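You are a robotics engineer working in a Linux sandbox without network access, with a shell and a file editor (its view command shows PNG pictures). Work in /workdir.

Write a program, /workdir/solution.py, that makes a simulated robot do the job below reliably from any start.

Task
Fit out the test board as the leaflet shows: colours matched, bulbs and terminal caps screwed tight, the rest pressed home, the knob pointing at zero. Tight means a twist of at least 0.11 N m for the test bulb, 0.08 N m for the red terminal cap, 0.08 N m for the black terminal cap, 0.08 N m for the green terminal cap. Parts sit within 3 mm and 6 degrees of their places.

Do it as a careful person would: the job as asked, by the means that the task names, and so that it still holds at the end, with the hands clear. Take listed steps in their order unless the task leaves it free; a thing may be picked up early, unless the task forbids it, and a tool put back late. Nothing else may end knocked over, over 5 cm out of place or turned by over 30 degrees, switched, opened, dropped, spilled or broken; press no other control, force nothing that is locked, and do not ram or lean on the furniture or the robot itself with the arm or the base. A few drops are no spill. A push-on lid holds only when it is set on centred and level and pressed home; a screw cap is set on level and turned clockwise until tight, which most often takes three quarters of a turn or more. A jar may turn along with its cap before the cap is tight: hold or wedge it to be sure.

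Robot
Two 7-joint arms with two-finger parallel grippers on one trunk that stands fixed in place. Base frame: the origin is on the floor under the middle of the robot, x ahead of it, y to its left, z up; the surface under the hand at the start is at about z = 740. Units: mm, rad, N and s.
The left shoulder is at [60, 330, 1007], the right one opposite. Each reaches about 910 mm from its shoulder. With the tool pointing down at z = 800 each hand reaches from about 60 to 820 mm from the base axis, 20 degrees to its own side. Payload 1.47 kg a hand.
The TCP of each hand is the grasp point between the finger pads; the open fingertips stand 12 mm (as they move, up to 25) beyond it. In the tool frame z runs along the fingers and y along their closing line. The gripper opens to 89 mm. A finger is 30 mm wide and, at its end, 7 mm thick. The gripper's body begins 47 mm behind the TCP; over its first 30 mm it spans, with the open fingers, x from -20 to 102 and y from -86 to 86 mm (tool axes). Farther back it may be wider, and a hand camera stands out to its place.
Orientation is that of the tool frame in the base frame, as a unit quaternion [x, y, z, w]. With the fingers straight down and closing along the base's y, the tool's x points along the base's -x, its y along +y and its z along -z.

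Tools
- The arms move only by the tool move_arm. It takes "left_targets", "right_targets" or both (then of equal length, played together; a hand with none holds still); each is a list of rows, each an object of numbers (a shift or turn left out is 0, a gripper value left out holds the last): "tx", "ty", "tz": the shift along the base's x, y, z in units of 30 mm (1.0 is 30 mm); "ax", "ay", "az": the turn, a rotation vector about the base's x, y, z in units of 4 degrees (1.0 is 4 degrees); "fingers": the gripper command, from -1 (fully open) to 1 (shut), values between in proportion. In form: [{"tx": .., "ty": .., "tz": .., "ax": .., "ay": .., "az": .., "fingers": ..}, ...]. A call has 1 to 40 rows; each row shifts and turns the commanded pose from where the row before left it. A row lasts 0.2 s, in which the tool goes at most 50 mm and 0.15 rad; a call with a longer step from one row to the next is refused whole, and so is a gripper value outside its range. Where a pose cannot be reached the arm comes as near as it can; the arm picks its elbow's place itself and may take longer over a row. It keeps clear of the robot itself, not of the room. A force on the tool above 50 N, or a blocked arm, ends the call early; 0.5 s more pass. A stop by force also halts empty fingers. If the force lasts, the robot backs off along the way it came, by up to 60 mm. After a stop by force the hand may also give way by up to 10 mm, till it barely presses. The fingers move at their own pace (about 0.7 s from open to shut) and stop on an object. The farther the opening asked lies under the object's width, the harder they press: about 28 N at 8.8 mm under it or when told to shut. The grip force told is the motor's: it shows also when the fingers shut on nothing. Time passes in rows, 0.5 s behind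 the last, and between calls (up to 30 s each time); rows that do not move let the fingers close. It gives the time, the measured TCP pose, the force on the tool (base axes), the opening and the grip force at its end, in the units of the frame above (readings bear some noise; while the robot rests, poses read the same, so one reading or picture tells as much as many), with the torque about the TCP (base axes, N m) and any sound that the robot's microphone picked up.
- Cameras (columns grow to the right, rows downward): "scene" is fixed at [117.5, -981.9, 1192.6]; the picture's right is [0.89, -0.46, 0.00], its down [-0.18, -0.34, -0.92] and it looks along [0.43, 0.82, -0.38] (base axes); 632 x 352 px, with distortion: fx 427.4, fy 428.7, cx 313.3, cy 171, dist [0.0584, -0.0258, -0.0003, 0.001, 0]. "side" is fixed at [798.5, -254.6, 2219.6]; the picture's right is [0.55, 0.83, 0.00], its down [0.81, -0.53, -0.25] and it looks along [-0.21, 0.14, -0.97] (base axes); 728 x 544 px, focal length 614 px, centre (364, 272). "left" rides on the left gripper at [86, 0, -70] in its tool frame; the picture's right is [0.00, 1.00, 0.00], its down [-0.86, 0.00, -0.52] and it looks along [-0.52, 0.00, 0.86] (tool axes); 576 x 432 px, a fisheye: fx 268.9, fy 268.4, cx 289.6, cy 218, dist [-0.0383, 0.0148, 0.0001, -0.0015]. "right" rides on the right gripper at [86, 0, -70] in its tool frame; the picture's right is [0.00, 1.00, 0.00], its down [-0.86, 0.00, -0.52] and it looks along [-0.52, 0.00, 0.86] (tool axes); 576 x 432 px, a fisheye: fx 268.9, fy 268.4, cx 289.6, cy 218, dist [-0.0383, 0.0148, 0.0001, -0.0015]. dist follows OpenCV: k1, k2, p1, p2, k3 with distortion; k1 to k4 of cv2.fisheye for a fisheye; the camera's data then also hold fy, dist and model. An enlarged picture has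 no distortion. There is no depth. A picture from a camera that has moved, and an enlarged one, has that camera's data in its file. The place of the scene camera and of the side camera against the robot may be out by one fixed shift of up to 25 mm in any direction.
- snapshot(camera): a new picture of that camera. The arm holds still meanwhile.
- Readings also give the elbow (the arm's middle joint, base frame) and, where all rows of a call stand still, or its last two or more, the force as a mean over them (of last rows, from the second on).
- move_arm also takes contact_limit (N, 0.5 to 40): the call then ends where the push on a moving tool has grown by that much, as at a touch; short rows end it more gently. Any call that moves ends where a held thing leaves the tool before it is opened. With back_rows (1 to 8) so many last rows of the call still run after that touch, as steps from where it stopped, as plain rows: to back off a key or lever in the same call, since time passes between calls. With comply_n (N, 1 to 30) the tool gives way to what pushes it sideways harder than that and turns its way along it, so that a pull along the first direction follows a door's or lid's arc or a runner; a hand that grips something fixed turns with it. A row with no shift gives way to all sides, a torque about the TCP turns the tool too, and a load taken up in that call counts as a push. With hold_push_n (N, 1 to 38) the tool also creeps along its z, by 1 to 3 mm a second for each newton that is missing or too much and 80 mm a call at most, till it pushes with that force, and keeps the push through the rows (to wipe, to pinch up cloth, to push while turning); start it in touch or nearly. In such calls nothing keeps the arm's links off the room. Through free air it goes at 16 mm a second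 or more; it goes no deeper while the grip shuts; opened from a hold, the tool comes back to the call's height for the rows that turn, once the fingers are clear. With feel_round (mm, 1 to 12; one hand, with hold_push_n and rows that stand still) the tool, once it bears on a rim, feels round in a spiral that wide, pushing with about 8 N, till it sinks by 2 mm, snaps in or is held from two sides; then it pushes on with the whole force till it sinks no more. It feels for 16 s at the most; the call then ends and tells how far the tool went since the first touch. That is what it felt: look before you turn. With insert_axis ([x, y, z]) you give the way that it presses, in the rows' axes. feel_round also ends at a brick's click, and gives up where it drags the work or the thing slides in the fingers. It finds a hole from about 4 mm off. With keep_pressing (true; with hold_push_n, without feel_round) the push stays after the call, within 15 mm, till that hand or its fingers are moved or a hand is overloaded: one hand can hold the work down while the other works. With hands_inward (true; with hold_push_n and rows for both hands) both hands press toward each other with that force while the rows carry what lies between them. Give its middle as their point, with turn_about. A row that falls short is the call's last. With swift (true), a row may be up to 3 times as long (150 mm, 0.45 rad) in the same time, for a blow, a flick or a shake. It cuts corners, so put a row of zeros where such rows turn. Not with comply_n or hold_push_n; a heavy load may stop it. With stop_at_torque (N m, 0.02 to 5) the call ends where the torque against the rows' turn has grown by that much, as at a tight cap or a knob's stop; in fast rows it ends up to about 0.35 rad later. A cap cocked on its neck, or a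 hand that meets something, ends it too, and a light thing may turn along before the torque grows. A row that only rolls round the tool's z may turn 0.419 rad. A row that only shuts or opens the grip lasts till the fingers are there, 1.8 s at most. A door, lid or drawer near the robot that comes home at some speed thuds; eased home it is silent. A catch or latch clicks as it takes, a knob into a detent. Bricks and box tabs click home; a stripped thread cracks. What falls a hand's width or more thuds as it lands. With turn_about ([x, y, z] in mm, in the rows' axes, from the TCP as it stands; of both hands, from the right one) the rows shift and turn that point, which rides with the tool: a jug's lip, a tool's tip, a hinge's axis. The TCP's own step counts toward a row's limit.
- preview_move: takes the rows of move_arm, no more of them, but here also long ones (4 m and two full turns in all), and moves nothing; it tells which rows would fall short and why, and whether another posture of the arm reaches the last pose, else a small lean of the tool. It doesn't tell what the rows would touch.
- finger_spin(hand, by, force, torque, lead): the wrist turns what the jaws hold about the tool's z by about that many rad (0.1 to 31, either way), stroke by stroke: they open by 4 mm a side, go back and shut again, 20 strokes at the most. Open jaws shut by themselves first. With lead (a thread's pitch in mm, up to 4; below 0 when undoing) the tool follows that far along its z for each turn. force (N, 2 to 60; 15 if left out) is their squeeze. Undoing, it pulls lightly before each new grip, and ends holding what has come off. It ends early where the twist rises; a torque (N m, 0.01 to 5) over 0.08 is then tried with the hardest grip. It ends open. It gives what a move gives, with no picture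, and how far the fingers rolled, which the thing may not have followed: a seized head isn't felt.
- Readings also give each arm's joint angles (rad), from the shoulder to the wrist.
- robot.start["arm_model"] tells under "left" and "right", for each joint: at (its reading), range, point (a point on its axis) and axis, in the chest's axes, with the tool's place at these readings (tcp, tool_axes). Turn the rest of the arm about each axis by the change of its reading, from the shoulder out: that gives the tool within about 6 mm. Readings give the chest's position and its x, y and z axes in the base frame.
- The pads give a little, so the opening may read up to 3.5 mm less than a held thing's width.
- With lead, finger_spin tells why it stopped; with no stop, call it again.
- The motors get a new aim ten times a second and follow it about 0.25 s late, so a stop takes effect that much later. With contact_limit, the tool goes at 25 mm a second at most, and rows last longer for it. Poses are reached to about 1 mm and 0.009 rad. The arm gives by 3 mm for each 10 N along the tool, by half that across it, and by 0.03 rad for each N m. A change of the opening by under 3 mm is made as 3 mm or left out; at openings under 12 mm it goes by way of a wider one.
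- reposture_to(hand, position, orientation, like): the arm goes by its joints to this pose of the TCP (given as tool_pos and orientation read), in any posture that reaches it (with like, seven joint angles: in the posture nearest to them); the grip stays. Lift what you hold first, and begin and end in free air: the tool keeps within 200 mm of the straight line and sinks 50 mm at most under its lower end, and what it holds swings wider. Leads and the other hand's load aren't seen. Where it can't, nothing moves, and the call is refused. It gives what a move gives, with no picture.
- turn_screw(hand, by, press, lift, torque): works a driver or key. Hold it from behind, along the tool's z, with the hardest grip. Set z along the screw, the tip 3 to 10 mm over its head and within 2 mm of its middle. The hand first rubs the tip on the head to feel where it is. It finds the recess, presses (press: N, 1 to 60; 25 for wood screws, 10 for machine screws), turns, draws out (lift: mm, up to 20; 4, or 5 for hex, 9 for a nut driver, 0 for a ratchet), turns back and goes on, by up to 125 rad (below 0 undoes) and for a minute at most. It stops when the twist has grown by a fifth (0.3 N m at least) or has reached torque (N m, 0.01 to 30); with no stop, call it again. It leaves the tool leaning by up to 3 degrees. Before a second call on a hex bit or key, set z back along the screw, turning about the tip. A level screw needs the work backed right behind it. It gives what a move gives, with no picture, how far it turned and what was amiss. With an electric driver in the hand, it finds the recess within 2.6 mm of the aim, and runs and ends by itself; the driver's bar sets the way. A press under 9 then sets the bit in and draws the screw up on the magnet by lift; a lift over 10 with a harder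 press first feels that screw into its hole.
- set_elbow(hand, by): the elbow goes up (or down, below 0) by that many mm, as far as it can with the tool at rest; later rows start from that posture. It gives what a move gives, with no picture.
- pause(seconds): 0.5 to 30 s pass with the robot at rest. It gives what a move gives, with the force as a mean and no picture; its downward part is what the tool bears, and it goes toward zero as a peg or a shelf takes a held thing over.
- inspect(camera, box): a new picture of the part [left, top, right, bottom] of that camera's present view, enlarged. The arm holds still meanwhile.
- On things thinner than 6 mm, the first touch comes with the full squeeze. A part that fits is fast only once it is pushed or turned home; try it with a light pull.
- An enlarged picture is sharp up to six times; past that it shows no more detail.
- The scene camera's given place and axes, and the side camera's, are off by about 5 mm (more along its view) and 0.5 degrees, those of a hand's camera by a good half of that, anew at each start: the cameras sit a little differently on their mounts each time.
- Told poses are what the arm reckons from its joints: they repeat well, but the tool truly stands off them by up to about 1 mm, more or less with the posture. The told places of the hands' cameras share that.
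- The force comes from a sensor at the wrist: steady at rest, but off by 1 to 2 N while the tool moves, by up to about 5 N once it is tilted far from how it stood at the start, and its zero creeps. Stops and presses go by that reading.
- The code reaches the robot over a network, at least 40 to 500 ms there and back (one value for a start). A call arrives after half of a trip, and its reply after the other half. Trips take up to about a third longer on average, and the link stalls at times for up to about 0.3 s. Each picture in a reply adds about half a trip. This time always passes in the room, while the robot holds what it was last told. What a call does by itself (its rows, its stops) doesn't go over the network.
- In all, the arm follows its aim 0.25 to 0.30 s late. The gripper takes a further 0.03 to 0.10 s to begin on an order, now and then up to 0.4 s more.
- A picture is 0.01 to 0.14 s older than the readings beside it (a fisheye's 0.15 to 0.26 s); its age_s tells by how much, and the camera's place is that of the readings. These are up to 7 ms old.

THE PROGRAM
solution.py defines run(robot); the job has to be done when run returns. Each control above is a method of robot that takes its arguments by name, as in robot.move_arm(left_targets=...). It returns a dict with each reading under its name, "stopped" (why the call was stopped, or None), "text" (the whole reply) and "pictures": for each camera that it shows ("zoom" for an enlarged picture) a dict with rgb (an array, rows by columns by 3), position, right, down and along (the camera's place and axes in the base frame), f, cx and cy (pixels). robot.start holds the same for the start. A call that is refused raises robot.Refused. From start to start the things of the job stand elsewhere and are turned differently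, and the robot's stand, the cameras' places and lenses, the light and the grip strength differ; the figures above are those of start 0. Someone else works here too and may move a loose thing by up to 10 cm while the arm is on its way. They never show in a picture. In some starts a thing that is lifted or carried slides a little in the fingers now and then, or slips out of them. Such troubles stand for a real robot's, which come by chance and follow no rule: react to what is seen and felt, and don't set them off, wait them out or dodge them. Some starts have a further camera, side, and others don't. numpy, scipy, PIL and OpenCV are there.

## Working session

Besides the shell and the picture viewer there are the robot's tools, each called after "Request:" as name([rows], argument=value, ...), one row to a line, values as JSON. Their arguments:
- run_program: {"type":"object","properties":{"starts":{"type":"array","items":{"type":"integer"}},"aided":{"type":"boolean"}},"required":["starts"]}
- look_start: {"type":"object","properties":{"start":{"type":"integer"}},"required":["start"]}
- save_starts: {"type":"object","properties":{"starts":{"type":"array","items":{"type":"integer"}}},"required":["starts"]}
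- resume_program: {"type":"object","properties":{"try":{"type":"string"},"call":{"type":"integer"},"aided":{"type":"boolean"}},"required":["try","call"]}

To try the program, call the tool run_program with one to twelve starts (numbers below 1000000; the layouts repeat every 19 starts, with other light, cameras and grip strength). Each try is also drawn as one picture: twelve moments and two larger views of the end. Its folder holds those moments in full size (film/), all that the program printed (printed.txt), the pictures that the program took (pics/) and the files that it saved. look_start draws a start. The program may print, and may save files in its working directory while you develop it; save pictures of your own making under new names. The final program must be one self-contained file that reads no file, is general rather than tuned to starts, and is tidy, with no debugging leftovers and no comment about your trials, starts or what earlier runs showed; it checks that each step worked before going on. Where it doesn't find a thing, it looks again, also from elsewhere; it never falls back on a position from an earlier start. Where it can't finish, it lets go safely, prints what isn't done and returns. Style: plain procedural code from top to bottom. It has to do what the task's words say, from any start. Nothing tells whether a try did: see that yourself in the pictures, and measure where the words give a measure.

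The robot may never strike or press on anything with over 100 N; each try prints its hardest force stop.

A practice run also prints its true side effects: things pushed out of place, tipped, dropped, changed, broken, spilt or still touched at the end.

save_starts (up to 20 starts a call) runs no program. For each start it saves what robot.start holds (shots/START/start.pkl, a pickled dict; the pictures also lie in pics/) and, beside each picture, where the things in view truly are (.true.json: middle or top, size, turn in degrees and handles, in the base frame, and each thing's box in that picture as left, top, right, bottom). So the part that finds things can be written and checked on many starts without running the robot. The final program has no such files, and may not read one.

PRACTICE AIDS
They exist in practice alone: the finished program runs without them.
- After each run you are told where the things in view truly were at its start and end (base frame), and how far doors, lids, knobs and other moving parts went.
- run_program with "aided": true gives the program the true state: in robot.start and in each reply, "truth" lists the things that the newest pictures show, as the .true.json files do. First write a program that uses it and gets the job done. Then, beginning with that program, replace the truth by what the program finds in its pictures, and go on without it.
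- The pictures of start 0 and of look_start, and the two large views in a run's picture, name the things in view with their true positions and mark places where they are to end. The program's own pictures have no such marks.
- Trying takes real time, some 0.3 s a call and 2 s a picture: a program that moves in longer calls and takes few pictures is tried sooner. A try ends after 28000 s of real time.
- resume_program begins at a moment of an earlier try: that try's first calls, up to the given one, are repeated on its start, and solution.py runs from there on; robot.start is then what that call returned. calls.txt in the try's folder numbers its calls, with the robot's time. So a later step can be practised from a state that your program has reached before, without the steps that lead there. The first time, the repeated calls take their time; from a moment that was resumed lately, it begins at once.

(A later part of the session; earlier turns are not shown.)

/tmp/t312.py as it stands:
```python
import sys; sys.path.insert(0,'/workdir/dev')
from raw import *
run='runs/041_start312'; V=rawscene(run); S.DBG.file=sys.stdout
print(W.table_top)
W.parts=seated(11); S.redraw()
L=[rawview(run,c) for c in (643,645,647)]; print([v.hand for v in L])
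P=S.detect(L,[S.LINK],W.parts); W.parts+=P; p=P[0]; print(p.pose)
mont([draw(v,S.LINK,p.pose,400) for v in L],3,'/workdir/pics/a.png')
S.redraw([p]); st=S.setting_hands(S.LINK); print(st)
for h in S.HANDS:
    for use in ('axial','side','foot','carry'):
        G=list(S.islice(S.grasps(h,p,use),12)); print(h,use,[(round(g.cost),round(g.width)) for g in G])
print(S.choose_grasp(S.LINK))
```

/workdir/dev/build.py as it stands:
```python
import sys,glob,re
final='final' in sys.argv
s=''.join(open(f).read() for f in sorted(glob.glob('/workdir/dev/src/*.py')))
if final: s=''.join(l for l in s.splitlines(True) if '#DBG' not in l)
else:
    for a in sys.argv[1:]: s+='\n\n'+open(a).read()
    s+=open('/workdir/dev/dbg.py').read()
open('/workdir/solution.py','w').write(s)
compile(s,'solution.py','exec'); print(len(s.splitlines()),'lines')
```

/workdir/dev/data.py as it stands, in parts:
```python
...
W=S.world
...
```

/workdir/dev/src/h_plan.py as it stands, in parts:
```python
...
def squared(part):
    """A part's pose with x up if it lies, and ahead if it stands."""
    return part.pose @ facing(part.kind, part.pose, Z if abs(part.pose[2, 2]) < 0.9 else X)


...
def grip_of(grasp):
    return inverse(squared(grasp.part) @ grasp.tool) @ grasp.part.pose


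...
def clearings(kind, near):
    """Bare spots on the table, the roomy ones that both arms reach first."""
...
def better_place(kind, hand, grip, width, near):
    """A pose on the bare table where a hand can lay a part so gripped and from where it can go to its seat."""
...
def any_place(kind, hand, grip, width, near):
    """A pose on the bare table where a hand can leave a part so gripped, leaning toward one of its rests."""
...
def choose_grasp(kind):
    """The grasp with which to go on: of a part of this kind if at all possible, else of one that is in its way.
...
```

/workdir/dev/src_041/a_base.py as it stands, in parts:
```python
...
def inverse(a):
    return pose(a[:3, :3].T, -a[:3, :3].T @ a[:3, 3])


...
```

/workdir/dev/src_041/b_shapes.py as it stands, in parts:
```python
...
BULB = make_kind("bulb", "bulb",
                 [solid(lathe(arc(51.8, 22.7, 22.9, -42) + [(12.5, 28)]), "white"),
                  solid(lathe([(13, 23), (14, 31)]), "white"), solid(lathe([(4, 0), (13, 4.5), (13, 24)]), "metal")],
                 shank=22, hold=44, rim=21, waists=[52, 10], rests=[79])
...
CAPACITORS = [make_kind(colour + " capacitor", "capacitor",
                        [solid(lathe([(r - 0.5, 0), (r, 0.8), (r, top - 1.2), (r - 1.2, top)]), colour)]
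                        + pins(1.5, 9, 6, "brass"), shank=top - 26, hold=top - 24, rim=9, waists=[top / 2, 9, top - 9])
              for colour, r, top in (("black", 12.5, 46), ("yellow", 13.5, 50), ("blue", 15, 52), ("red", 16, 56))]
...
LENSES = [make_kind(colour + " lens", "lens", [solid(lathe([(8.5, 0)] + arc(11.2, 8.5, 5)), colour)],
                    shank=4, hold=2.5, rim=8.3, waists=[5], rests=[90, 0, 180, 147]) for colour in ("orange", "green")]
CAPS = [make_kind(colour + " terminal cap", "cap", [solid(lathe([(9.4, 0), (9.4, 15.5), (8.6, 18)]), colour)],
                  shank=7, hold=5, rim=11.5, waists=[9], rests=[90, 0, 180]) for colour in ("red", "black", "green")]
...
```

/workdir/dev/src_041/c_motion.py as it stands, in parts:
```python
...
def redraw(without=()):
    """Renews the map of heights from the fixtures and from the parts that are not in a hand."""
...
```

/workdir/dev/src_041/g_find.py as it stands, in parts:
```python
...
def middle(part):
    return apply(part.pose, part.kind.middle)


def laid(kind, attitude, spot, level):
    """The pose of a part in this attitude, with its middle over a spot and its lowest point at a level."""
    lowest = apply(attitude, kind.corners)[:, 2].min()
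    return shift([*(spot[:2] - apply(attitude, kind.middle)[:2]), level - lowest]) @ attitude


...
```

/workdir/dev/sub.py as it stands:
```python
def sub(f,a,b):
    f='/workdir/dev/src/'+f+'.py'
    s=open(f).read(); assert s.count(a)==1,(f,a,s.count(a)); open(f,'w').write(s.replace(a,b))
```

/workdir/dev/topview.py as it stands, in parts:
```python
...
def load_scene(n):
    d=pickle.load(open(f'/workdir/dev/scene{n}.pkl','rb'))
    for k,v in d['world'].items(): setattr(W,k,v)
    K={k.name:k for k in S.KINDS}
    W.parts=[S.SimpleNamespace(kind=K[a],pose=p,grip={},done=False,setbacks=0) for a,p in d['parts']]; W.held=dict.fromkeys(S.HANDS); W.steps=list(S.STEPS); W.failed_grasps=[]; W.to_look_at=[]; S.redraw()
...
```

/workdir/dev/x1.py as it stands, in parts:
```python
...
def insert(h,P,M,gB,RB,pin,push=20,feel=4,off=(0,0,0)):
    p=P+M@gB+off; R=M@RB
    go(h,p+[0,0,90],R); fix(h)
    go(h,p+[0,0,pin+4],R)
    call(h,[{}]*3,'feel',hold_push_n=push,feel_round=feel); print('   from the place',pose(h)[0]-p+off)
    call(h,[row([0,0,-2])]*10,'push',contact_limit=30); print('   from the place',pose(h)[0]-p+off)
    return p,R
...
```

```bash
cd /workdir && cat dev/src/b_shapes.py && cat dev/raw.py && cat dev/dryall.sh
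```

```text
# ---------------------------------------------------------------- shapes, made of convex solids

def solid(points, colour=None):
    """The convex hull of the points, with its planes and its edges and the two faces at each."""
    points = np.asarray(points, float)
    hull = ConvexHull(points)
    ends, faces = [], []
    for face, (corners, neighbours) in enumerate(zip(hull.simplices, hull.neighbors)):
        for k, neighbour in enumerate(neighbours):
            normals = hull.equations[[face, neighbour], :3]
            if face < neighbour and normals[0] @ normals[1] < 0.9999:
                ends.append(points[np.delete(corners, k)])
                faces.append(normals)
    return SimpleNamespace(points=points[hull.vertices], planes=np.unique(hull.equations.round(4), axis=0),
                           triangles=points[hull.simplices], ends=np.array(ends), faces=np.array(faces),
                           colour=colour)


def box(x, y, z):
    return np.array(list(product(x, y, z)), float)


def lathe(profile, y=0.0, sides=24):
    """Points of a round body about an axis along z; the profile lists radius and height."""
    return np.array([r * heading(360 * k / sides) + [0, y, z] for r, z in profile for k in range(sides)])


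def surface(solids, spacing):
    """Points all over the solids, about that far apart."""
    points = []
    for a, b, c in np.vstack([s.triangles for s in solids]):
        count = int(max(np.linalg.norm(b - a), np.linalg.norm(c - a), np.linalg.norm(c - b)) / spacing) + 2
        i, j = np.triu_indices(count)
        points.append(a + np.outer(i, b - c) / (count - 1) + np.outer(j, c - a) / (count - 1))
    points = np.vstack(points)
    return points[np.unique((points / spacing).round(), axis=0, return_index=True)[1]]


def tip(width):
    """How far the fingertips stand beyond the TCP at this opening."""
    return np.sqrt(55 ** 2 - (width / 2 - 9) ** 2) - 29.9


@lru_cache(None)
def finger_solids(width):
    inner, end = width / 2, tip(width)
    knuckle, level = 50 + 0.41 * width, -32 - 0.41 * width
    link = [(inner + 2, end - 40), (inner + 18, end - 42), (knuckle, level), (knuckle, level - 18), (15, -70)]
    finger = [box((-15, 15), (inner, inner + 7.5), (end - 40, end)),
              box((-8, 8), (inner + 7, inner + 13), (end - 42, end - 10)),
              np.array([(x, y, z) for x in (-13, 13) for y, z in link])]
    return [solid(points * [1, side, 1]) for points in finger for side in (1, -1)]


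PALM = [solid(np.vstack([box((-21, 30), (-53, 53), (-47, -75)), lathe([(42, -120), (42, -160)], sides=8)])),
        solid(box((-57, -28), (-14, 14), (-78, -122))),
        solid(np.vstack([box((70, 112), (-17, 17), (-64, -100)), box((30, 40), (-17, 17), (-110, -150))]))]

PALM_POINTS = surface(PALM, 8.0)


@lru_cache(None)
def pad_points(width):
    return surface(finger_solids(width)[:4], 2.5)


@lru_cache(None)
def hand_points(width):
    """The hand's surface in the tool frame: dense at the fingers, sparser behind them."""
    return np.vstack([pad_points(width), surface(finger_solids(width)[4:], 6.0), PALM_POINTS])


def edge_samples(solids):
    """Points about a millimetre apart on all edges, with direction, the faces beside them and their solid."""
    rows = []
    for number, body in enumerate(solids):
        for (a, b), faces in zip(body.ends, body.faces):
            length = np.linalg.norm(b - a)
            count = max(round(length), 1)
            rows += [np.r_[a + (b - a) * (k + 0.5) / count, unit(b - a), faces.ravel(), length / count, number]
                     for k in range(count)]
    rows = np.array(rows)
    return SimpleNamespace(points=rows[:, :3], along=rows[:, 3:6], faces=rows[:, 6:12].reshape(-1, 2, 3),
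                           length=rows[:, 12], solid=rows[:, 13].astype(int))


# ---------------------------------------------------------------- the parts and the board
# A part's z runs up its axis from the face that meets its seat; its pins lie along its y.

def make_kind(name, family, solids, shank, hold, rim, waists, rests=(90,)):
    """Heights on the axis: a hand that passes the part on keeps under shank, one that sets it in comes down to
    hold, one that only moves it takes a waist. At rim above its seat it may first meet it.
    The rests are the tilts of its axis at which it can stay on the table."""
    corners = np.vstack([s.points for s in solids])
    low, high = corners.min(0), corners.max(0)
    return SimpleNamespace(name=name, family=family, solids=solids, colour=solids[0].colour, corners=corners,
                           points=surface(solids, 1.8), edges=edge_samples(solids), rests=rests,
                           shank=shank, hold=hold, rim=rim, waists=waists, round=family not in ("fuse", "link"),
                           small=high[2] < 20, bottom=low[2], top=high[2], middle=(low + high) / 2,
                           radius=np.linalg.norm(corners - (low + high) / 2, axis=1).max())


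def pins(radius, length, spacing, colour):
    profile = [(0.45 * radius, -length), (radius, radius - length), (radius, 1)]
    return [solid(lathe(profile, y, 10), colour) for y in (-spacing, spacing)]


def arc(centre, radius, height, first=0, step=14):
    """The profile of a dome about a point on the axis, from that many degrees above its widest part."""
    return [(radius * np.cos(a), centre + height * np.sin(a)) for a in np.radians(np.arange(first, 90.1, step))]


def slab(x, y, z, rounding):
    """A box about the z axis with rounded edges."""
    core = box((rounding - x, x - rounding), (rounding - y, y - rounding), (z[0] + rounding, z[1] - rounding))
    ball = lathe(arc(0, rounding, rounding, -90, 30), sides=12)
    return np.unique((core[:, None] + ball).reshape(-1, 3).round(6), axis=0)


FUSE = make_kind("fuse", "fuse",
                 [solid(slab(12, 27, (0, 9), 1.8), "white"), solid(slab(7, 21, (6, 24), 3), "white")]
                 + [solid(box((-0.75, 0.75), (y - 4, y + 4), (-12, 1)), "brass") for y in (-15, 15)],
                 shank=9, hold=11, rim=12, waists=[4.5], rests=[108])
BULB = make_kind("bulb", "bulb",
                 [solid(lathe(arc(51.8, 22.7, 22.9, -42) + [(12.5, 28)]), "white"),
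                  solid(lathe([(13, 23), (14, 31)]), "white"), solid(lathe([(4, 0), (13, 4.5), (13, 24)]), "metal")],
                 shank=22, hold=44, rim=21, waists=[52, 10], rests=[79])
LINK = make_kind("link", "link", [solid(slab(6, 14.5, (0, 22), 3), "black")] + pins(2, 12, 9.5, "metal"),
                 shank=9, hold=4, rim=12, waists=[11, 6, 16])
CAPACITORS = [make_kind(colour + " capacitor", "capacitor",
                        [solid(lathe([(r - 0.5, 0), (r, 0.8), (r, top - 1.2), (r - 1.2, top)]), colour)]
                        + pins(1.5, 9, 6, "brass"), shank=top - 26, hold=top - 24, rim=9, waists=[top / 2, 9, top - 9])
              for colour, r, top in (("black", 12.5, 46), ("yellow", 13.5, 50), ("blue", 15, 52), ("red", 16, 56))]
KNOB = make_kind("knob", "knob", [solid(lathe([(16, 0), (16, 17.2), (13.8, 18.8)]), "black")],
                 shank=7, hold=4, rim=10.5, waists=[9], rests=[90, 0, 180])
LENSES = [make_kind(colour + " lens", "lens", [solid(lathe([(8.5, 0)] + arc(11.2, 8.5, 5)), colour)],
                    shank=4, hold=2.5, rim=8.3, waists=[5], rests=[90, 0, 180, 147]) for colour in ("orange", "green")]
CAPS = [make_kind(colour + " terminal cap", "cap", [solid(lathe([(9.4, 0), (9.4, 15.5), (8.6, 18)]), colour)],
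                  shank=7, hold=5, rim=11.5, waists=[9], rests=[90, 0, 180]) for colour in ("red", "black", "green")]
KINDS = [FUSE, BULB, *CAPACITORS, LINK, KNOB, *LENSES, *CAPS]

# The board's frame lies in the middle of its face, x away from the robot.
BOARD_HEIGHT = 32.0
COLUMNS = (148, 92, 36, -20)
OUT, IN = -77.5, -58.5  # the two places of a link

# The leaflet's steps in their order: the kind of part and its pose on the board.
STEPS = ([(FUSE, shift([72, y, 18]) @ turn(Z, 90)) for y in (-90, -145)]
         + [(BULB, shift([74, y, 6.5])) for y in (140, 60)]
         + [(kind, shift([6, y, 14.1])) for kind, y in zip(CAPACITORS, COLUMNS)]
         + [(LINK, shift([x, y, 16.4]) @ turn(Z, 90)) for x, y in zip((OUT, IN, IN, OUT), COLUMNS)]
         + [(KNOB, shift([-8, -94, 4.5]))]
         + [(kind, shift([x, -156, 3])) for kind, x in zip(LENSES, (12, -26))]
         + [(kind, shift([-74, y, 10])) for kind, y in zip(CAPS, (-72, -116, -160))])

HOLES = np.array([(x, y, 16.45) for x in (-49, -68, -87) for y in COLUMNS]
                 + [(6, y + side, 14.15) for side in (-6, 6) for y in COLUMNS])

# The radius and height of what has a part's colour at its seat.
SEAT_MARKS = {"capacitor": [(22, 0.1)], "lens": [(13, 0.1)], "cap": [(11, 10), (3, 21.5)]}

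# The board and what stands on it, each body with its colour.
BOARD_BODIES = ([("cream", box((-114, 114), (-184, 184), (-BOARD_HEIGHT, 0)))]
                + [(colour, box((50, 98), (-44, 4), (0, 12))) for colour in ("black", "white")]
                + [("white", box((-11, 11), (183 * side, 207 * side), (-BOARD_HEIGHT, -26))) for side in (-1, 1)]
                + [("white", box((-96, -40), (y - 9, y + 9), (0, 16))) for y in COLUMNS]
                + [("white", box((42, 102), (y - 15, y + 15), (0, 18))) for y in (-90, -145)]
                + [(colour, lathe([(radius, 0), (radius, height)], y) + x * X) for colour, x, y, radius, height in
                   [("black", 6, y, 17, 14) for y in COLUMNS]
                   + [(colour, 74, y, r, 27.5) for y in (140, 60) for colour, r in (("white", 22), ("orange", 15))]
                   + [("white", -8, -94, 4, 15), ("white", 12, -156, 6, 11.5), ("white", -26, -156, 6, 11.5)]
                   + [(kind.colour, *seat[:2, 3], *size)
                      for kind, seat in STEPS for size in SEAT_MARKS.get(kind.family, ())]])
"""rebuild the world from a run of the final build (no debug files)"""
import sys; sys.path.insert(0,'/workdir/dev')
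from data import *
from fake import Fake
S.event=lambda *a,**k:None
def rawview(run,call,hand=None,width=89):
    j=json.load(open(f'{run}/pics/{call:03d}_zoom.json')); told=S.camera_pose(j)
    if hand is None:
        def c(h):
            q=S.posture(h,told@S.inverse(W.mount[h])); return 99 if q is None else S.strain(q)+abs(q[6])
        hand=min(S.HANDS,key=c)
    return S.SimpleNamespace(hand=hand,rgb=cv2.imread(f'{run}/pics/{call:03d}_zoom.png')[:,:,::-1].copy(),f=j['f'],told=told,centre=np.array([j['cx'],j['cy']]),
        hands={hand:(told@S.inverse(W.mount[hand]),width),S.OTHER[hand]:(S.REST[S.OTHER[hand]],89)},number=call)
def rawscene(run):
    n=int(run.split('start')[1]); robot=Fake(n%19); S.begin(robot)
    calls=sorted(int(f.split('/')[-1].split('_')[0]) for f in glob.glob(run+'/pics/*_zoom.png'))
    V=[rawview(run,c,h) for c,h in zip(calls,['left']*12+['right']*16+['left']*4)]
    S.balance_colours(V[:24]); S.find_board(V[:24]); S.map_fixtures(V[:24]); print('true_up',S.true_up(V)); S.map_fixtures(V[:24])
    for h in S.HANDS: S.rest(h)
    return V
def seated(count):
    W.steps=list(S.STEPS[count:]); return [S.SimpleNamespace(kind=k,pose=W.board@s,fit=1,grip={},done=True,setbacks=0) for k,s in S.STEPS[:count]]
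cd /workdir; export OMP_NUM_THREADS=1
python3 dev/dry.py 0 2 4 6 8 10 12 14 16 18 > /tmp/d1.txt 2>&1 &
python3 dev/dry.py 1 3 5 7 9 11 13 15 17 > /tmp/d2.txt 2>&1
wait; cat /tmp/d1.txt /tmp/d2.txt | uniq -c | cut -c1-160
```

```bash
cd /workdir/dev && python3 - <<'E'
from sub import sub
sub('i_work','part.kind is BULB and 40 < part.width < 50','part.kind is BULB and part.use == "axial"')
E
cd /workdir && python3 dev/build.py && export OMP_NUM_THREADS=1 && cat >> /tmp/t312.py <<'E'
g=S.choose_grasp(S.LINK)
if g is not None and g.use!='drag':
    grip=S.grip_of(g); W.parts=[q for q in W.parts if q is not p]; S.redraw()
    b=S.better_place(S.LINK,g.hand,grip,g.width,S.middle(p)); print('better',b)
    a=S.any_place(S.LINK,g.hand,grip,g.width,S.middle(p)); print('any',a, (a@S.inverse(grip)))
E
time python3 /tmp/t312.py 2>&1 | cut -c1-220 | tail -50
```

```text
2402 lines
       [ -4.62, -13.98,   4.78],
       [ -4.74, -13.85,   6.56],
       ...,
       [  4.62,  13.98,  15.44],
       [  4.62,  13.98,  17.22],
       [  4.62,  13.98,  19.  ]], shape=(821, 3)), edges=namespace(points=array([[  5.42,  12.15,  20.5 ],
       [  5.7 ,  11.5 ,  20.12],
       [  5.9 ,  11.5 ,  19.38],
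       ...,
       [ -0.5 ,  10.19, -12.  ],
       [ -0.36,  10.62, -11.5 ],
       [ -0.53,  11.14, -10.5 ]], shape=(1328, 3)), along=array([[-0.26,  0.97,  0.  ],
       [ 0.26,  0.  , -0.97],
       [ 0.26,  0.  , -0.97],
       ...,
       [-0.81, -0.59,  0.  ],
       [-0.15,  0.46,  0.88],
       [-0.15,  0.46,  0.88]], shape=(1328, 3)), faces=array([[[ 0.94,  0.25,  0.25],
        [ 0.69,  0.19,  0.69]],

       [[ 0.94,  0.25,  0.25],
        [ 0.97, -0.  ,  0.26]],

       [[ 0.94,  0.25,  0.25],
        [ 0.97, -0.  ,  0.26]],

       ...,

       [[-0.  ,  0.  , -1.  ],
        [-0.52,  0.72, -0.46]],

       [[-0.  ,  0.89, -0.46],
        [-0.52,  0.72, -0.46]],

       [[-0.  ,  0.89, -0.46],
        [-0.52,  0.72, -0.46]]], shape=(1328, 2, 3)), length=array([1.34, 0.78, 0.78, ..., 0.56, 1.14, 1.14], shape=(1328,)), solid=array([0, 0, 0, ..., 2, 2, 2], shape=(1328,))), rests=(90,), shank=9, hold=4, rim=12, wa
       [  0.03,   0.  ,   1.  , 106.2 ],
       [  0.  ,   1.  ,  -0.  , 755.03],
       [  0.  ,   0.  ,   0.  ,   1.  ]]), fit=0.9557925037904146, grip={}, done=False, setbacks=0), hand='right', use='carry', tool=array([[-0.  , -1.  , -0.  ,  0.  ],
       [-0.  ,  0.  , -1.  , 16.02],
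       [ 1.  ,  0.  , -0.  , 11.  ],
       [ 0.  ,  0.  ,  0.  ,  1.  ]]), width=np.float64(12.000000000000004), gap=np.float64(30.000000000000004), cost=np.float64(119.55635315156147))
better None
any [[ -0.76   0.2    0.62 402.9 ]
 [  0.6   -0.16   0.78 104.08]
 [  0.26   0.97   0.   753.95]
 [  0.     0.     0.     1.  ]] [[  0.62   0.76  -0.2  412.97]
 [  0.78  -0.6    0.16 110.14]
 [  0.    -0.26  -0.97 769.42]
 [  0.     0.     0.     1.  ]]
real	0m9.093s
user	0m8.791s
sys	0m0.671s
```

```bash
cd /workdir && cat dev/src/g_find.py && cat dev/evaldrop.py dev/evalplan.py
```

```text
# ---------------------------------------------------------------- finding the loose parts

PATCH_STEP = 1.25
GOOD_FIT = 1.05


def cast_onto(view, points, level):
    """Where points appear on a level plane as seen from a view's camera."""
    camera = eye(view)[:3, 3]
    rays = points - camera
    return camera[:2] + rays[:, :2] * (camera[2] - level) / np.maximum(-rays[:, 2:], 15)


def shows(view, point, radius):
    """Whether a view takes in all that lies within a radius of a point."""
    pixels = project(view, point + radius * np.array([X, Y, -X, -Y]))
    return bool(((pixels > 0) & (pixels < view.rgb.shape[1::-1])).all())


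def on_board(spot):
    return spot[2] > world.board[2, 3]


def evidence(view, spot, reach, known, sought):
    """The colours round a spot, seen from above, and where they tell nothing: off the table and at known bodies.

    For a spot on the board, only those of its bodies count that have the colour that is sought.
    """
    half = int((reach + 95) / PATCH_STEP)
    corner, shape = spot[:2] - half * PATCH_STEP, (2 * half + 1,) * 2
    rgb = overhead(view, view.rgb, corner, shape, PATCH_STEP, spot[2])
    usable = np.zeros(shape, np.uint8)
    paint(usable, (cast_onto(view, world.table_top, spot[2]) - corner)[:, ::-1] / PATCH_STEP, 1)
    bodies = [body for colour, body in world.clutter if colour == sought or not on_board(spot)]
    for hand, (place, width) in view.hands.items():
        bodies += [apply(place, body.points) for body in finger_solids(width) + PALM * (hand != view.hand)]
    for body in bodies + [apply(part.pose, part.kind.corners) for part in known]:
        paint(usable, (cast_onto(view, body, spot[2]) - corner)[:, ::-1] / PATCH_STEP, 0)
    usable = np.float32(cv2.erode(usable, np.ones((3, 3))) * np.isfinite(rgb[..., 0]))
    tone, doubt = tones(view, np.nan_to_num(rgb)), int(on_board(spot))

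    @lru_cache(None)
    def like(colour):
        return np.float32(np.maximum((1 + doubt) * likeness(tone, colour) - doubt, -1) * usable)

    return SimpleNamespace(view=view, corner=corner, level=spot[2], usable=usable, colour=like)


def match(kind, place, patches_seen, reach):
    """Slides a part's silhouettes over the patches. Gives the best pose, its score in square mm of
    matching colour, that score's share of the area in view, and the share of the area that is in view."""
    count = int(reach / PATCH_STEP)
    score, layers = np.zeros((2 * count + 1,) * 2, np.float32), []
    for patch in patches_seen:
        outlines = [(cast_onto(patch.view, apply(place, body.points), patch.level) - patch.corner) / PATCH_STEP
                    for body in kind.solids]
        low = np.maximum(np.vstack(outlines).min(0).astype(int), count)
        high = np.minimum(np.vstack(outlines).max(0).astype(int) + 2, len(patch.usable) - count)
        if (high - low).min() < 2:
            continue
        masks = {body.colour: np.zeros(high - low, np.float32) for body in kind.solids}
        for body, points in zip(kind.solids, outlines):
            paint(masks[body.colour], (points - low)[:, ::-1], 1)
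        window = np.s_[low[0] - count:high[0] + count, low[1] - count:high[1] + count]
        for colour, mask in masks.items():
            colours = patch.colour(colour)[window]
            if colour != kind.colour:
                mask, colours = mask * (1 - masks[kind.colour]), np.maximum(colours, -0.3)
            score += cv2.matchTemplate(colours, mask, cv2.TM_CCORR)
            layers.append((patch.usable[window], mask))
    i, j = np.unravel_index(score.argmax(), score.shape)
    in_view = sum((usable[i:i + len(mask), j:j + mask.shape[1]] * mask).sum() for usable, mask in layers)
    return SimpleNamespace(kind=kind, pose=shift(PATCH_STEP * np.array([i - count, j - count, 0])) @ place,
                           score=score.max() * PATCH_STEP ** 2 / len(patches_seen), share=score.max() / (in_view + 1),
                           in_view=in_view / (sum(mask.sum() for _, mask in layers) + 1))


def middle(part):
    return apply(part.pose, part.kind.middle)


def laid(kind, attitude, spot, level):
    """The pose of a part in this attitude, with its middle over a spot and its lowest point at a level."""
    lowest = apply(attitude, kind.corners)[:, 2].min()
    return shift([*(spot[:2] - apply(attitude, kind.middle)[:2]), level - lowest]) @ attitude


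def rack_distance(spot):
    """How far a spot lies outside the nearest rack; below 0 within it."""
    return min((-cv2.pointPolygonTest(np.float32(rack[::2, :2]), spot[:2].tolist(), True) for rack in world.racks),
               default=np.inf)


def levels_at(spot):
    """The heights over the table at which a part may rest at a spot."""
    if on_board(spot):
        return [BOARD_HEIGHT, BOARD_HEIGHT + 13]
    return [0] * bool(rack_distance(spot) > -25) + [RACK_HEIGHT] * bool(rack_distance(spot) < 10)


def usual_poses(kind, spot):
    """The ways in which a part mostly stands or lies at a spot."""
    if kind.small:
        ways = [(np.eye(4), level) for level in levels_at(spot)]
    else:
        rolls = (0, 90) if kind.family == "capacitor" else (0,)
        ways = [(turn(Z, yaw) @ turn(Y, tilt) @ turn(Z, roll), level)
                for yaw, tilt, roll, level in product(range(0, 360, 15), kind.rests, rolls, levels_at(spot))]
        if not on_board(spot) and rack_distance(spot) < (45 if kind.family == "capacitor" else 15):
            yaws = (0,) if kind.round else range(0, 180, 15)
            ways += [(turn(Z, yaw), 4.5 if kind is BULB else RACK_HEIGHT + kind.bottom) for yaw in yaws]
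    return [laid(kind, attitude, spot, world.table + level) for attitude, level in ways]


def tumbled_poses(kind, spot):
    """Poses of all attitudes at a spot, in coarse steps."""
    steps = product(range(0, 360, 30), range(0, 181, 30), (0,) if kind.round else (0, 45, 90, 135), levels_at(spot))
    return [laid(kind, turn(Z, yaw) @ turn(Y, tilt) @ turn(Z, roll), spot, world.table + level)
            for yaw, tilt, roll, level in steps if 0 < tilt < 180 or yaw < (1 if kind.round else 45)]


def level_axes(part):
    """Axes through a part's middle: z up, x along the part if it lies."""
    return frame(part.pose[:3, 2] if abs(part.pose[2, 2]) < 0.9 else part.pose[:3, 0], Z, middle(part))


def settle(part, views, spread=(2, 2, 0.3, 0.5, 0.5, 6)):
    """A part's pose fitted to the views, and how well it fits."""
    kind, sights, axes = part.kind, [(view, np.eye(4)) for view in views], level_axes(part)
    place, fit = refine(kind, part.pose, sights, axes, spread)
    if kind.family == "capacitor":
        return refine(kind, find_pins(kind, place, views), sights, axes, (0.5, 0.5, 0.2, 0.5, 0.5, 1))
    if kind.small and (kind.family != "lens" or abs(place[2, 2]) > 0.95):
        place = find_bore(kind, place, views)
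    return aim_pointer(place, views[0]) if kind is KNOB and place[2, 2] > 0.7 and views else place, fit


def examine(part, views):
    """Settles a part as it is, and a small one also in the other ways that it can rest, as those look much alike."""
    kind, corners, options = part.kind, apply(part.pose, part.kind.corners), [settle(part, views)]
    if not kind.small or options[0][1] < 0.3 or not any(in_plain_view(corners, view).mean() > 0.9 for view in views):
        return options[0]
    for tilt in kind.rests:
        for yaw in range(0, 360, 24 if 0 < tilt < 180 else 360):
            place = laid(kind, turn(Z, yaw) @ turn(Y, tilt), middle(part), corners[:, 2].min())
            place, fit = settle(SimpleNamespace(kind=kind, pose=place), views)
            options.append((place, fit - 0.07))
    log("      examine", kind.name, np.array([fit for _, fit in options]))  #DBG
    merits = [fit + 0.3 * np.mean([np.clip(bore_score(kind, place, view), 0, 1) for view in views])
              for place, fit in options]
    return settle(SimpleNamespace(kind=kind, pose=options[np.argmax(merits)][0]), views)


def plausibility(part):
    """1 for a part that rests on something; less if it hovers, pierces the table or is sunk into something."""
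    points, body = apply(part.pose, part.kind.points), apply(part.pose, part.kind.solids[0].points)
    sunk = np.mean(body[:, 2] < world.fixtures[cells(body)] - 2.5) + 0.5 * (points[:, 2].min() < world.table - 3)
    return max(1 - sunk, 0.1) * (0.8 if free(points - 3 * Z, 2) else 1)


def check_leaning(part, views):
    """Takes a part as leaning on something if that fits the views clearly better."""
    if len(views) > 1 and not part.kind.small:
        place, fit = settle(part, views, (3, 3, 4, 8, 10, 4))
        tilt = np.degrees(np.linalg.norm((place - part.pose)[:3, 2] if part.kind.round else twist(part.pose, place)))
        log("    leaning", part.kind.name, part.fit, fit, float(tilt), place[:3, 3] - part.pose[:3, 3])  #DBG
        if fit > part.fit + (0.08 if tilt > 3 else 0.25):
            part.pose, part.fit = place, fit


def views_of(views, spot, radius, most=3):
    """The views that show a spot most nearly from above."""
    showing = [view for view in views if shows(view, spot, radius)] or [view for view in views if shows(view, spot, 0)]
    return sorted(showing, key=lambda view: -unit(eye(view)[:3, 3] - spot)[2])[:most]


def gather(views, spot, reach, known, colour):
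    return [evidence(view, spot, reach, known, colour) for view in views_of(views, spot, 30)]


def matches(kinds, poses, views, spot, reach, known):
    """Kinds and poses whose silhouettes match the colours round a spot, those that explain most first."""
    patches_seen, found = gather(views, spot, reach, known, kinds[0].colour), []
    near = (slice(int(85 / PATCH_STEP), -int(85 / PATCH_STEP)),) * 2
    if sum(np.maximum(patch.colour(kinds[0].colour)[near], 0).sum() for patch in patches_seen) > 40 * len(patches_seen):
        for kind in kinds:
            rough = [match(kind, place, patches_seen, reach) for place in poses(kind, spot)]
            found += [match(kind, f.pose, patches_seen, 5) for f in sorted(rough, key=lambda f: -f.score)[:16]]
    return sorted((f for f in found if f.share > 0.35 and f.in_view > 0.35 and f.score > 90
                   and all(np.linalg.norm(middle(f) - middle(part)) > 15 for part in known)), key=lambda f: -f.score)


def polish(found, patches_seen):
    """A match turned and lifted in ever finer steps for as long as its silhouettes match better."""
    for size in (1, 1, 0.5, 0.5):
        for change in size * np.diag([0, 0, 5, 12, 12, 12])[2:]:
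            axes = level_axes(found)
            guesses = [axes @ small_move(way * change) @ inverse(axes) @ found.pose for way in (1, -1)]
            found = max(found, *(match(found.kind, place, patches_seen, 4) for place in guesses), key=lambda f: f.score)
    return found


def alike(first, second):
    """Whether two matches are of the same kind and in much the same attitude."""
    return (first.kind is second.kind and first.pose[:3, 2] @ second.pose[:3, 2] > 0.85
            and (first.kind.round or abs(first.pose[:3, 0] @ second.pose[:3, 0]) > 0.6))


def rivals(found):
    """The best few matches that differ from each other, of those that explain much the same as the first."""
    distinct = []
    for f in found:
        if (f.score > 0.65 * found[0].score and not any(alike(f, other) for other in distinct)
                and np.linalg.norm((middle(f) - middle(found[0]))[:2]) < found[0].kind.radius):
            distinct.append(f)
    return distinct[:5]


def explanations(kinds, views, spot, reach, known):
    """What the largest thing round a spot may be, as kinds with poses, the likeliest first.

    Tumbled poses are tried where no usual one fits well, and have to fit better.
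    """
    found = matches(kinds, usual_poses, views, spot, reach, known)
    if found:
        spot, reach = np.r_[middle(found[0])[:2], spot[2]], found[0].kind.radius
        found = rivals(matches(kinds, usual_poses, views, spot, reach, known))
    for f in found:
        f.pose, f.fit = examine(f, views_of(views, middle(f), f.kind.radius))
    for f in sorted(found, key=lambda f: -f.fit * np.sqrt(f.score))[:1]:
        check_leaning(f, views_of(views, middle(f), f.kind.radius))
    if all(f.fit < GOOD_FIT for f in found) and len(views_of(views, spot, 30)) > 1:
        for f in rivals(matches(kinds, tumbled_poses, views, spot, reach, known)):
            f = polish(f, gather(views, np.r_[middle(f)[:2], spot[2]], 20, known, f.kind.colour))
            for spread in ((2, 2, 3, 8, 8, 8), (1, 1, 1.5, 4, 4, 4)):
                f.pose, f.fit = settle(f, views_of(views, middle(f), f.kind.radius), spread)
            f.fit -= 0.15
            f.tumbled = True  #DBG
            found.append(f)
    for f in found:
        f.merit = f.fit * plausibility(f) * np.sqrt(f.score / max(other.score for other in found))
        log("    maybe", "T" * hasattr(f, "tumbled"), f.kind.name, middle(f), "axis", f.pose[:3, 2], "score", float(f.score), float(f.share), float(f.in_view), "fit", f.fit, "pl", float(plausibility(f)), "merit", float(f.merit))  #DBG
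    return sorted(found, key=lambda f: -f.merit)


def spots_of(views, colour):
    """Where the views show a colour on the open table: spots, each with how far the colour reaches round it."""
    open_table = footprint(world.table_top) & (world.fixtures < world.table + RACK_HEIGHT + 1)
    images = [likeness(tones(view, view.rgb), colour) for view in views]
    mask = np.any([mosaic(views, images, world.table + level) > 0.2 for level in (10, 30, 55)], axis=0)
    for patch in patches(opened(~opened(~mask, 3) & open_table, 4), 90):
        tiles = np.maximum(np.ceil(np.ptp(patch, axis=0) / 80), 1)
        tile_of = np.minimum((patch - patch.min(0)) // (np.ptp(patch, axis=0) / tiles + 0.01), tiles - 1) @ [100, 1]
        for points in (patch[tile_of == tile] for tile in np.unique(tile_of)):
            yield np.r_[(points.min(0) + points.max(0)) / 2, world.table + 12], np.ptp(points, axis=0).max() / 2 + 4


def detect(views, kinds, known):
    """The parts of these kinds, each kind as often as it is listed, that the views show besides the known ones.

    The board is searched only for what is not found on the table.
    """
    things, chosen = [], []
    board_spots = [(apply(world.board, [x, y, 12]), 64) for x in (-57, 57) for y in (-123, 0, 123)]
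    for colour in sorted({kind.colour for kind in kinds}):
        wanted = [kind for kind in kinds if kind.colour == colour]
        sorts = [kind for kind in KINDS if any(kind is k for k in wanted)]
        for spot, reach in [*spots_of(views, colour), *board_spots]:
            for _ in range(3):
                if on_board(spot) and sum(t[0].kind.colour == colour and t[0].fit > 0.7 for t in things) >= len(wanted):
                    break
                thing = explanations(sorts, views, spot, reach, known + [thing[0] for thing in things])
                if not thing or thing[0].fit < (0.65 if on_board(spot) else 0.45):
                    break
                things.append(thing)
    worth, best = np.zeros((len(things), len(kinds))), {}
    for (row, thing), (column, kind) in product(enumerate(things), enumerate(kinds)):
        best[row, column] = next((part for part in thing if part.kind is kind and part.fit > 0.45), None)
        if best[row, column] is not None:
            worth[row, column] = best[row, column].merit * np.sqrt(max(part.share for part in thing))
    for part in filter(None, (best[pair] for pair in zip(*linear_sum_assignment(-worth)))):
        chosen.append(SimpleNamespace(kind=part.kind, pose=part.pose, fit=part.fit, grip={}, done=False, setbacks=0))
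        log("  found", part.kind.name, middle(part), "axis", part.pose[:3, 2], "share", float(part.share), "fit", part.fit)  #DBG
    return chosen
import sys; sys.path.insert(0,'/workdir/dev')
from drops import *
import time
def prepare(e):
    for k in ('board','table','table_top','racks','cast'): setattr(W,k,e[k])
    W.mount_error=e['me']
    W.clutter=[(c,S.apply(W.board,b)) for c,b in S.BOARD_BODIES]+[('white',e['clutter'][-1])]
    fx=np.full(S.MAP_SHAPE,W.table)
    for body in [b for _,b in W.clutter[:-1]]+W.racks: fx=np.maximum(fx,S.footprint(body)*body[:,2].max())
    fx=np.maximum(fx,S.footprint(W.clutter[-1][1])*(W.table+20))
    W.fixtures=np.float32(fx)
    W.parts=[S.SimpleNamespace(kind=K[n],pose=P) for n,P in e['known']]; S.redraw(); return list(W.parts)
if __name__=='__main__':
  for a in sys.argv[1:]:
    n,*calls=map(int,a.split(':')); ims=[]; S.DBG.file=open(f'/tmp/drop{n}.txt','w',buffering=1); found=[]
    for e in drops(f'runs/024_start{n}'):
        known=prepare(e); t=time.time()
        if calls and e['call'] not in calls: continue
        S.log('=====',e['call'],e['kind'],e['true'])
        P=S.detect(e['V'],[K[e['kind']]],known+found); found+=P
        print(n,e['call'],e['kind'],'%.1fs'%(time.time()-t),[(S.middle(p).round(0).tolist() if e['true'] is None else (S.middle(p)-e['true']).round(1).tolist(),p.pose[:3,2].round(2).tolist(),round(p.fit,2)) for p in P],flush=True)
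        for p in P: ims+=[label(draw(v,p.kind,p.pose,150),f"{e['call']} {p.fit:.2f}") for v in S.views_of(e['V'],S.middle(p),p.kind.radius)[:2]]
    mont(ims,12,f'pics/drop{n}.png')
import sys; sys.path.insert(0,'/workdir/dev')
from topview import *
import time
def short(g): 
    T=S.squared(g.part)@g.tool
    return f"{g.part.kind.name.replace(' capacitor','C').replace(' terminal cap','T').replace(' lens','L')}:{g.hand[0]}{g.use[0]}{g.cost:.0f}/t{np.degrees(np.arccos(min(1,-T[2,2]))):.0f}/g{g.gap-g.width:.0f}"
for n in map(int,sys.argv[1:]):
    load_scene(n); out=[]; t=time.time()
    while W.steps:
        kind,seat=W.steps[0]; part=None
        for attempt in range(4):
            g=S.choose_grasp(kind)
            if g is None: out.append('NONE:'+kind.name+str([S.middle(p).round().tolist() for p in S.loose_parts(kind)])); break
            if g.use!='carry': part=g.part; out.append(short(g)); break
            S.redraw([g.part]); P=S.better_place(g.part.kind,g.hand,S.grip_of(g),g.width,S.middle(g.part))
            out.append('['+short(g)+f' {S.middle(g.part)[:2].round()}->{P[:2,3].round()}]'); g.part.pose=P
        part=part or S.loose_parts(kind)[0]
        part.pose=W.board@seat; part.done=True; W.steps.pop(0); S.redraw()
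    print(n,round(time.time()-t),' '.join(out),flush=True)
```

```bash
cd /workdir && cat dev/topview.py | head -40 && cat > /tmp/odd.py <<'E'
import sys; sys.path.insert(0,'/workdir/dev')
from topview import *
import time
from scipy.spatial import ConvexHull
X,Y,Z=S.X,S.Y,S.Z
def short(g):
    if g is None: return 'NONE'
    if g.use=='drag': return 'drag'
    T=S.squared(g.part)@g.tool
    return f"{g.hand[0]}{g.use}{g.cost:.0f}/t{np.degrees(np.arccos(min(1,-T[2,2]))):.0f}/w{g.width:.0f}"
t=S.turn
cases=[(S.LINK,'narrow',t(X,90)),(S.LINK,'top',t(X,180)),(S.LINK,'pins+edge',t(Y,70)),
 (S.FUSE,'top',t(X,180)),(S.FUSE,'blades+edge',t(Y,47)),(S.FUSE,'end',t(X,90)),(S.FUSE,'end2',t(X,112)),(S.FUSE,'side90',t(Y,90)),
 (S.CAPACITORS[0],'top',t(X,180)),(S.CAPACITORS[3],'top',t(X,180)),
 (S.BULB,'top',t(X,180)),(S.KNOB,'top',t(X,180)),(S.KNOB,'side',t(X,90)),(S.LENSES[0],'top',t(X,180)),(S.LENSES[0],'side',t(X,90)),(S.LENSES[0],'147',t(X,147)),(S.CAPS[0],'top',t(X,180)),(S.CAPS[2],'side',t(X,90))]
n=int(sys.argv[1]); load_scene(n); rng=np.random.default_rng(n)
print(W.table_top, W.board[:3,3])
for kind,name,att in cases:
    W.parts=[]; S.redraw(); W.steps=list(S.STEPS)
    spots=S.clearings(kind,np.array([400,0,0.])); out=[]; t0=time.time()
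    for k in (0,12,30):
        p=S.SimpleNamespace(kind=kind,pose=S.laid(kind,t(Z,rng.uniform(0,360))@att,spots[min(k,len(spots)-1)],W.table),fit=1,grip={},done=False,setbacks=0)
        W.parts=[p]; S.redraw(); g=S.choose_grasp(kind); s=str(S.middle(p)[:2].round())+short(g)
        if g is not None and g.use=='carry':
            grip=S.grip_of(g); W.parts=[]; S.redraw(); h=(kind,g.hand,grip,g.width,S.middle(p))
            b=S.better_place(*h)
            s+=' ->better' if b is not None else ' ->ANY'+str(S.any_place(*h)[2,:3].round(2))
        out.append(s)
    print(kind.name,name,round(time.time()-t0),' | '.join(out),flush=True)
E
export OMP_NUM_THREADS=1; (python3 /tmp/odd.py 0 > /tmp/o0.txt 2>&1 &  python3 /tmp/odd.py 8 > /tmp/o8.txt 2>&1; wait); cat /tmp/o0.txt /tmp/o8.txt | cut -c1-250
```

```text
import sys; sys.path.insert(0,'/workdir/dev')
from data import *
RUN={n:(f'runs/013_start{n}' if n in(4,8) or n>9 else f'runs/012_start{n}') for n in range(19)}
def load_scene(n):
    d=pickle.load(open(f'/workdir/dev/scene{n}.pkl','rb'))
    for k,v in d['world'].items(): setattr(W,k,v)
    K={k.name:k for k in S.KINDS}
    W.parts=[S.SimpleNamespace(kind=K[a],pose=p,grip={},done=False,setbacks=0) for a,p in d['parts']]; W.held=dict.fromkeys(S.HANDS); W.steps=list(S.STEPS); W.failed_grasps=[]; W.to_look_at=[]; S.redraw()
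def top(n,step=1.3):
    V=views(RUN[n])[:24]; load_scene(n); corner=np.array([190.,-680]); shape=(int(760/step),int(1360/step))
    best=np.full(shape,1e9); im=np.zeros(shape+(3,),np.uint8); g=np.moveaxis(np.indices(shape),0,-1)*step+corner
    for v in V:
        a=S.overhead(v,v.rgb,corner,shape,step,748); d=np.linalg.norm(g-S.eye(v)[:2,3],axis=-1); d[~np.isfinite(a[...,0])]=1e9
        m=d<best; im[m]=a[m]; best[m]=d[m]
    for p in W.parts:
        c=(S.middle(p)[:2]-corner)/step; cv2.circle(im,(int(c[1]),int(c[0])),int(p.kind.radius/step+3),(0,255,255),1)
    return im[::-1,::-1]
if __name__=='__main__':
    mont([top(int(n)) for n in sys.argv[1:]],2,'/workdir/pics/a.png')
[[ 296.   -656.    740.06]
 [ 296.    544.    740.06]
 [ 994.   -656.    740.06]
 [ 994.    544.    740.06]] [524.87 -54.45 772.06]
link narrow 4 [364.  -4.]lcarry119/t0/w12 ->ANY[ 0.26  0.97 -0.  ] | [ 364. -200.]lcarry120/t0/w12 ->ANY[0.26 0.97 0.  ] | [336. 164.]rcarry119/t0/w12 ->ANY[0.26 0.97 0.  ]
link top 0 [364.  -4.]lfoot8/t0/w29 | [ 364. -200.]lfoot8/t0/w29 | [336. 164.]rfoot8/t0/w29
link pins+edge 5 [364.  -4.]rcarry121/t4/w29 ->ANY[-0.91  0.    0.41] | [ 364. -200.]lcarry121/t4/w29 ->ANY[-0.91  0.    0.41] | [336. 164.]rcarry28/t20/w29 ->better
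fuse top 0 [364. 150.]lfoot11/t0/w54 | [ 350. -200.]lfoot8/t0/w54 | [ 378. -200.]lfoot8/t0/w54
fuse blades+edge 5 [364. 150.]rcarry121/t5/w54 ->ANY[-0.67  0.    0.74] | [ 350. -200.]raxial21/t47/w42 | [ 378. -200.]drag
fuse end 4 [364. 150.]rcarry120/t0/w24 ->ANY[0.71 0.71 0.  ] | [ 350. -200.]lcarry120/t0/w24 ->ANY[0.71 0.71 0.  ] | [ 378. -200.]lcarry126/t0/w24 ->ANY[ 0.71  0.71 -0.  ]
fuse end2 4 [364. 150.]rcarry120/t2/w24 ->ANY[ 0.71  0.65 -0.29] | [ 350. -200.]lcarry120/t2/w24 ->ANY[ 0.71  0.65 -0.29] | [ 378. -200.]lcarry128/t2/w24 ->ANY[ 0.71  0.65 -0.29]
fuse side90 2 [364. 150.]lside11/t0/w54 | [ 350. -200.]lside8/t0/w54 | [ 378. -200.]lcarry130/t0/w36 ->ANY[-1.  0.  0.]
black capacitor top 0 [350.  -4.]lfoot8/t0/w25 | [ 350. -200.]lfoot8/t0/w25 | [ 378. -200.]lfoot8/t0/w25
red capacitor top 0 [350.  -4.]lfoot8/t0/w32 | [ 350. -200.]lfoot8/t0/w32 | [700.  52.]lfoot9/t0/w32
bulb top 0 [350.  -4.]rfoot8/t0/w26 | [ 350. -200.]lfoot8/t0/w26 | [700. -60.]rfoot9/t0/w26
knob top 0 [364.  -4.]lfoot8/t0/w32 | [ 364. -200.]lfoot8/t0/w32 | [336. 164.]rfoot8/t0/w32
knob side 0 [364.  -4.]lside7/t0/w32 | [ 364. -200.]lside14/t0/w32 | [336. 164.]rside7/t0/w32
orange lens top 0 [364.  -4.]lfoot8/t0/w17 | [ 364. -172.]lfoot8/t0/w17 | [ 336. -144.]lfoot8/t0/w17
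orange lens side 0 [364.  -4.]lside8/t0/w17 | [ 364. -172.]lside8/t0/w17 | [ 336. -144.]lside8/t0/w17
orange lens 147 7 [364.  -4.]rcarry20/t3/w17 ->better | [ 364. -172.]lfoot18/t33/w17 | [ 336. -144.]lcarry20/t3/w17 ->better
red terminal cap top 0 [364.  -4.]lfoot8/t0/w19 | [ 364. -172.]lfoot8/t0/w19 | [ 336. -144.]lfoot8/t0/w19
green terminal cap side 0 [364.  -4.]lside8/t0/w19 | [ 364. -172.]lside8/t0/w19 | [ 336. -144.]lside11/t0/w19
[[ 344.   -554.    740.12]
 [ 344.    644.    740.12]
 [1044.   -554.    740.12]
 [1044.    644.    740.12]] [574.52  44.71 772.12]
link narrow 4 [406.  -4.]rcarry119/t0/w12 ->ANY[0.26 0.97 0.  ] | [406. 164.]rcarry119/t0/w12 ->ANY[ 0.26  0.97 -0.  ] | [434.  52.]rcarry123/t0/w12 ->ANY[0.26 0.97 0.  ]
link top 2 [406.  -4.]rfoot8/t0/w29 | [406. 164.]rfoot8/t0/w29 | [434.  52.]rcarry125/t6/w12 ->ANY[ 0.    0.1  -0.99]
link pins+edge 5 [406.  -4.]lcarry121/t4/w29 ->ANY[-0.91  0.    0.41] | [406. 164.]rcarry121/t4/w29 ->ANY[-0.91  0.    0.41] | [434.  52.]rcarry37/t8/w29 ->better
fuse top 0 [406.  -4.]lfoot8/t0/w54 | [406. 164.]rfoot11/t0/w54 | [ 406. -284.]lfoot9/t0/w54
fuse blades+edge 4 [406.  -4.]laxial33/t47/w42 | [406. 164.]laxial22/t47/w42 | [ 406. -284.]raxial14/t47/w42
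fuse end 4 [406.  -4.]rcarry119/t0/w24 ->ANY[0.71 0.71 0.  ] | [406. 164.]rcarry120/t0/w24 ->ANY[0.71 0.71 0.  ] | [ 406. -284.]lcarry120/t0/w24 ->ANY[ 0.71  0.71 -0.  ]
fuse end2 4 [406.  -4.]lcarry120/t2/w24 ->ANY[ 0.71  0.65 -0.29] | [406. 164.]rcarry120/t2/w24 ->ANY[ 0.71  0.65 -0.29] | [ 406. -284.]lcarry121/t2/w24 ->ANY[ 0.71  0.65 -0.29]
fuse side90 0 [406.  -4.]lside8/t0/w54 | [406. 164.]lside11/t0/w54 | [ 406. -284.]lside9/t0/w54
black capacitor top 0 [406.  -4.]rfoot8/t0/w25 | [406. 164.]rfoot8/t0/w25 | [ 406. -284.]rfoot12/t0/w25
red capacitor top 0 [ 406. -172.]lfoot8/t0/w32 | [ 406. -116.]lfoot8/t0/w32 | [ 434. -284.]rfoot10/t0/w32
bulb top 0 [ 406. -172.]rfoot9/t0/w26 | [ 406. -116.]rfoot8/t0/w26 | [ 434. -284.]rfoot10/t0/w26
knob top 0 [406.  -4.]lfoot8/t0/w32 | [ 406. -186.]lfoot8/t0/w32 | [434.  80.]lfoot8/t0/w32
knob side 1 [406.  -4.]lside8/t0/w32 | [ 406. -186.]lside7/t0/w32 | [434.  80.]rcarry26/t0/w32 ->better
orange lens top 0 [420.  -4.]lfoot8/t0/w17 | [ 420. -172.]lfoot8/t0/w17 | [406. 220.]rfoot8/t0/w17
orange lens side 0 [420.  -4.]lside8/t0/w17 | [ 420. -172.]rside9/t0/w17 | [406. 220.]rside11/t0/w17
orange lens 147 0 [420.  -4.]lfoot16/t33/w17 | [ 420. -172.]rfoot16/t33/w17 | [406. 220.]rfoot17/t33/w17
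red terminal cap top 0 [420.  -4.]lfoot8/t0/w19 | [ 420. -172.]lfoot8/t0/w19 | [ 434. -214.]lfoot8/t0/w19
green terminal cap side 0 [420.  -4.]lside8/t0/w19 | [ 420. -172.]lside8/t0/w19 | [ 434. -214.]rside8/t0/w19
```

```bash
cd /workdir && timeout 570 bash dev/dryall.sh 2>&1 | tail -60
```

```text
      1 0 calls 316 time 797 cpu 23 []
      1 2 calls 347 time 880 cpu 54 []
      1 4 calls 351 time 896 cpu 31 []
      1 6 calls 308 time 783 cpu 42 []
      1 8 calls 335 time 864 cpu 31 []
      1 10 calls 344 time 875 cpu 74 []
      1 Setback: the link had to be dragged free
      1 12 calls 370 time 956 cpu 30 []
     30 Setback: the black capacitor did not come free
      1 14 calls 914 time 2021 cpu 47 ['black capacitor']
      1 16 calls 313 time 794 cpu 24 []
      1 Setback: the link had to be dragged free
      1 18 calls 368 time 945 cpu 56 []
      1 1 calls 351 time 892 cpu 31 []
      1 3 calls 311 time 794 cpu 25 []
      1 5 calls 335 time 862 cpu 32 []
      1 7 calls 335 time 864 cpu 31 []
      1 Setback: the link had to be dragged free
      1 9 calls 349 time 886 cpu 30 []
      1 11 calls 362 time 941 cpu 81 []
      1 13 calls 305 time 769 cpu 23 []
      1 15 calls 340 time 861 cpu 76 []
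      2 Setback: the link had to be dragged free
      1 17 calls 350 time 896 cpu 28 []
```

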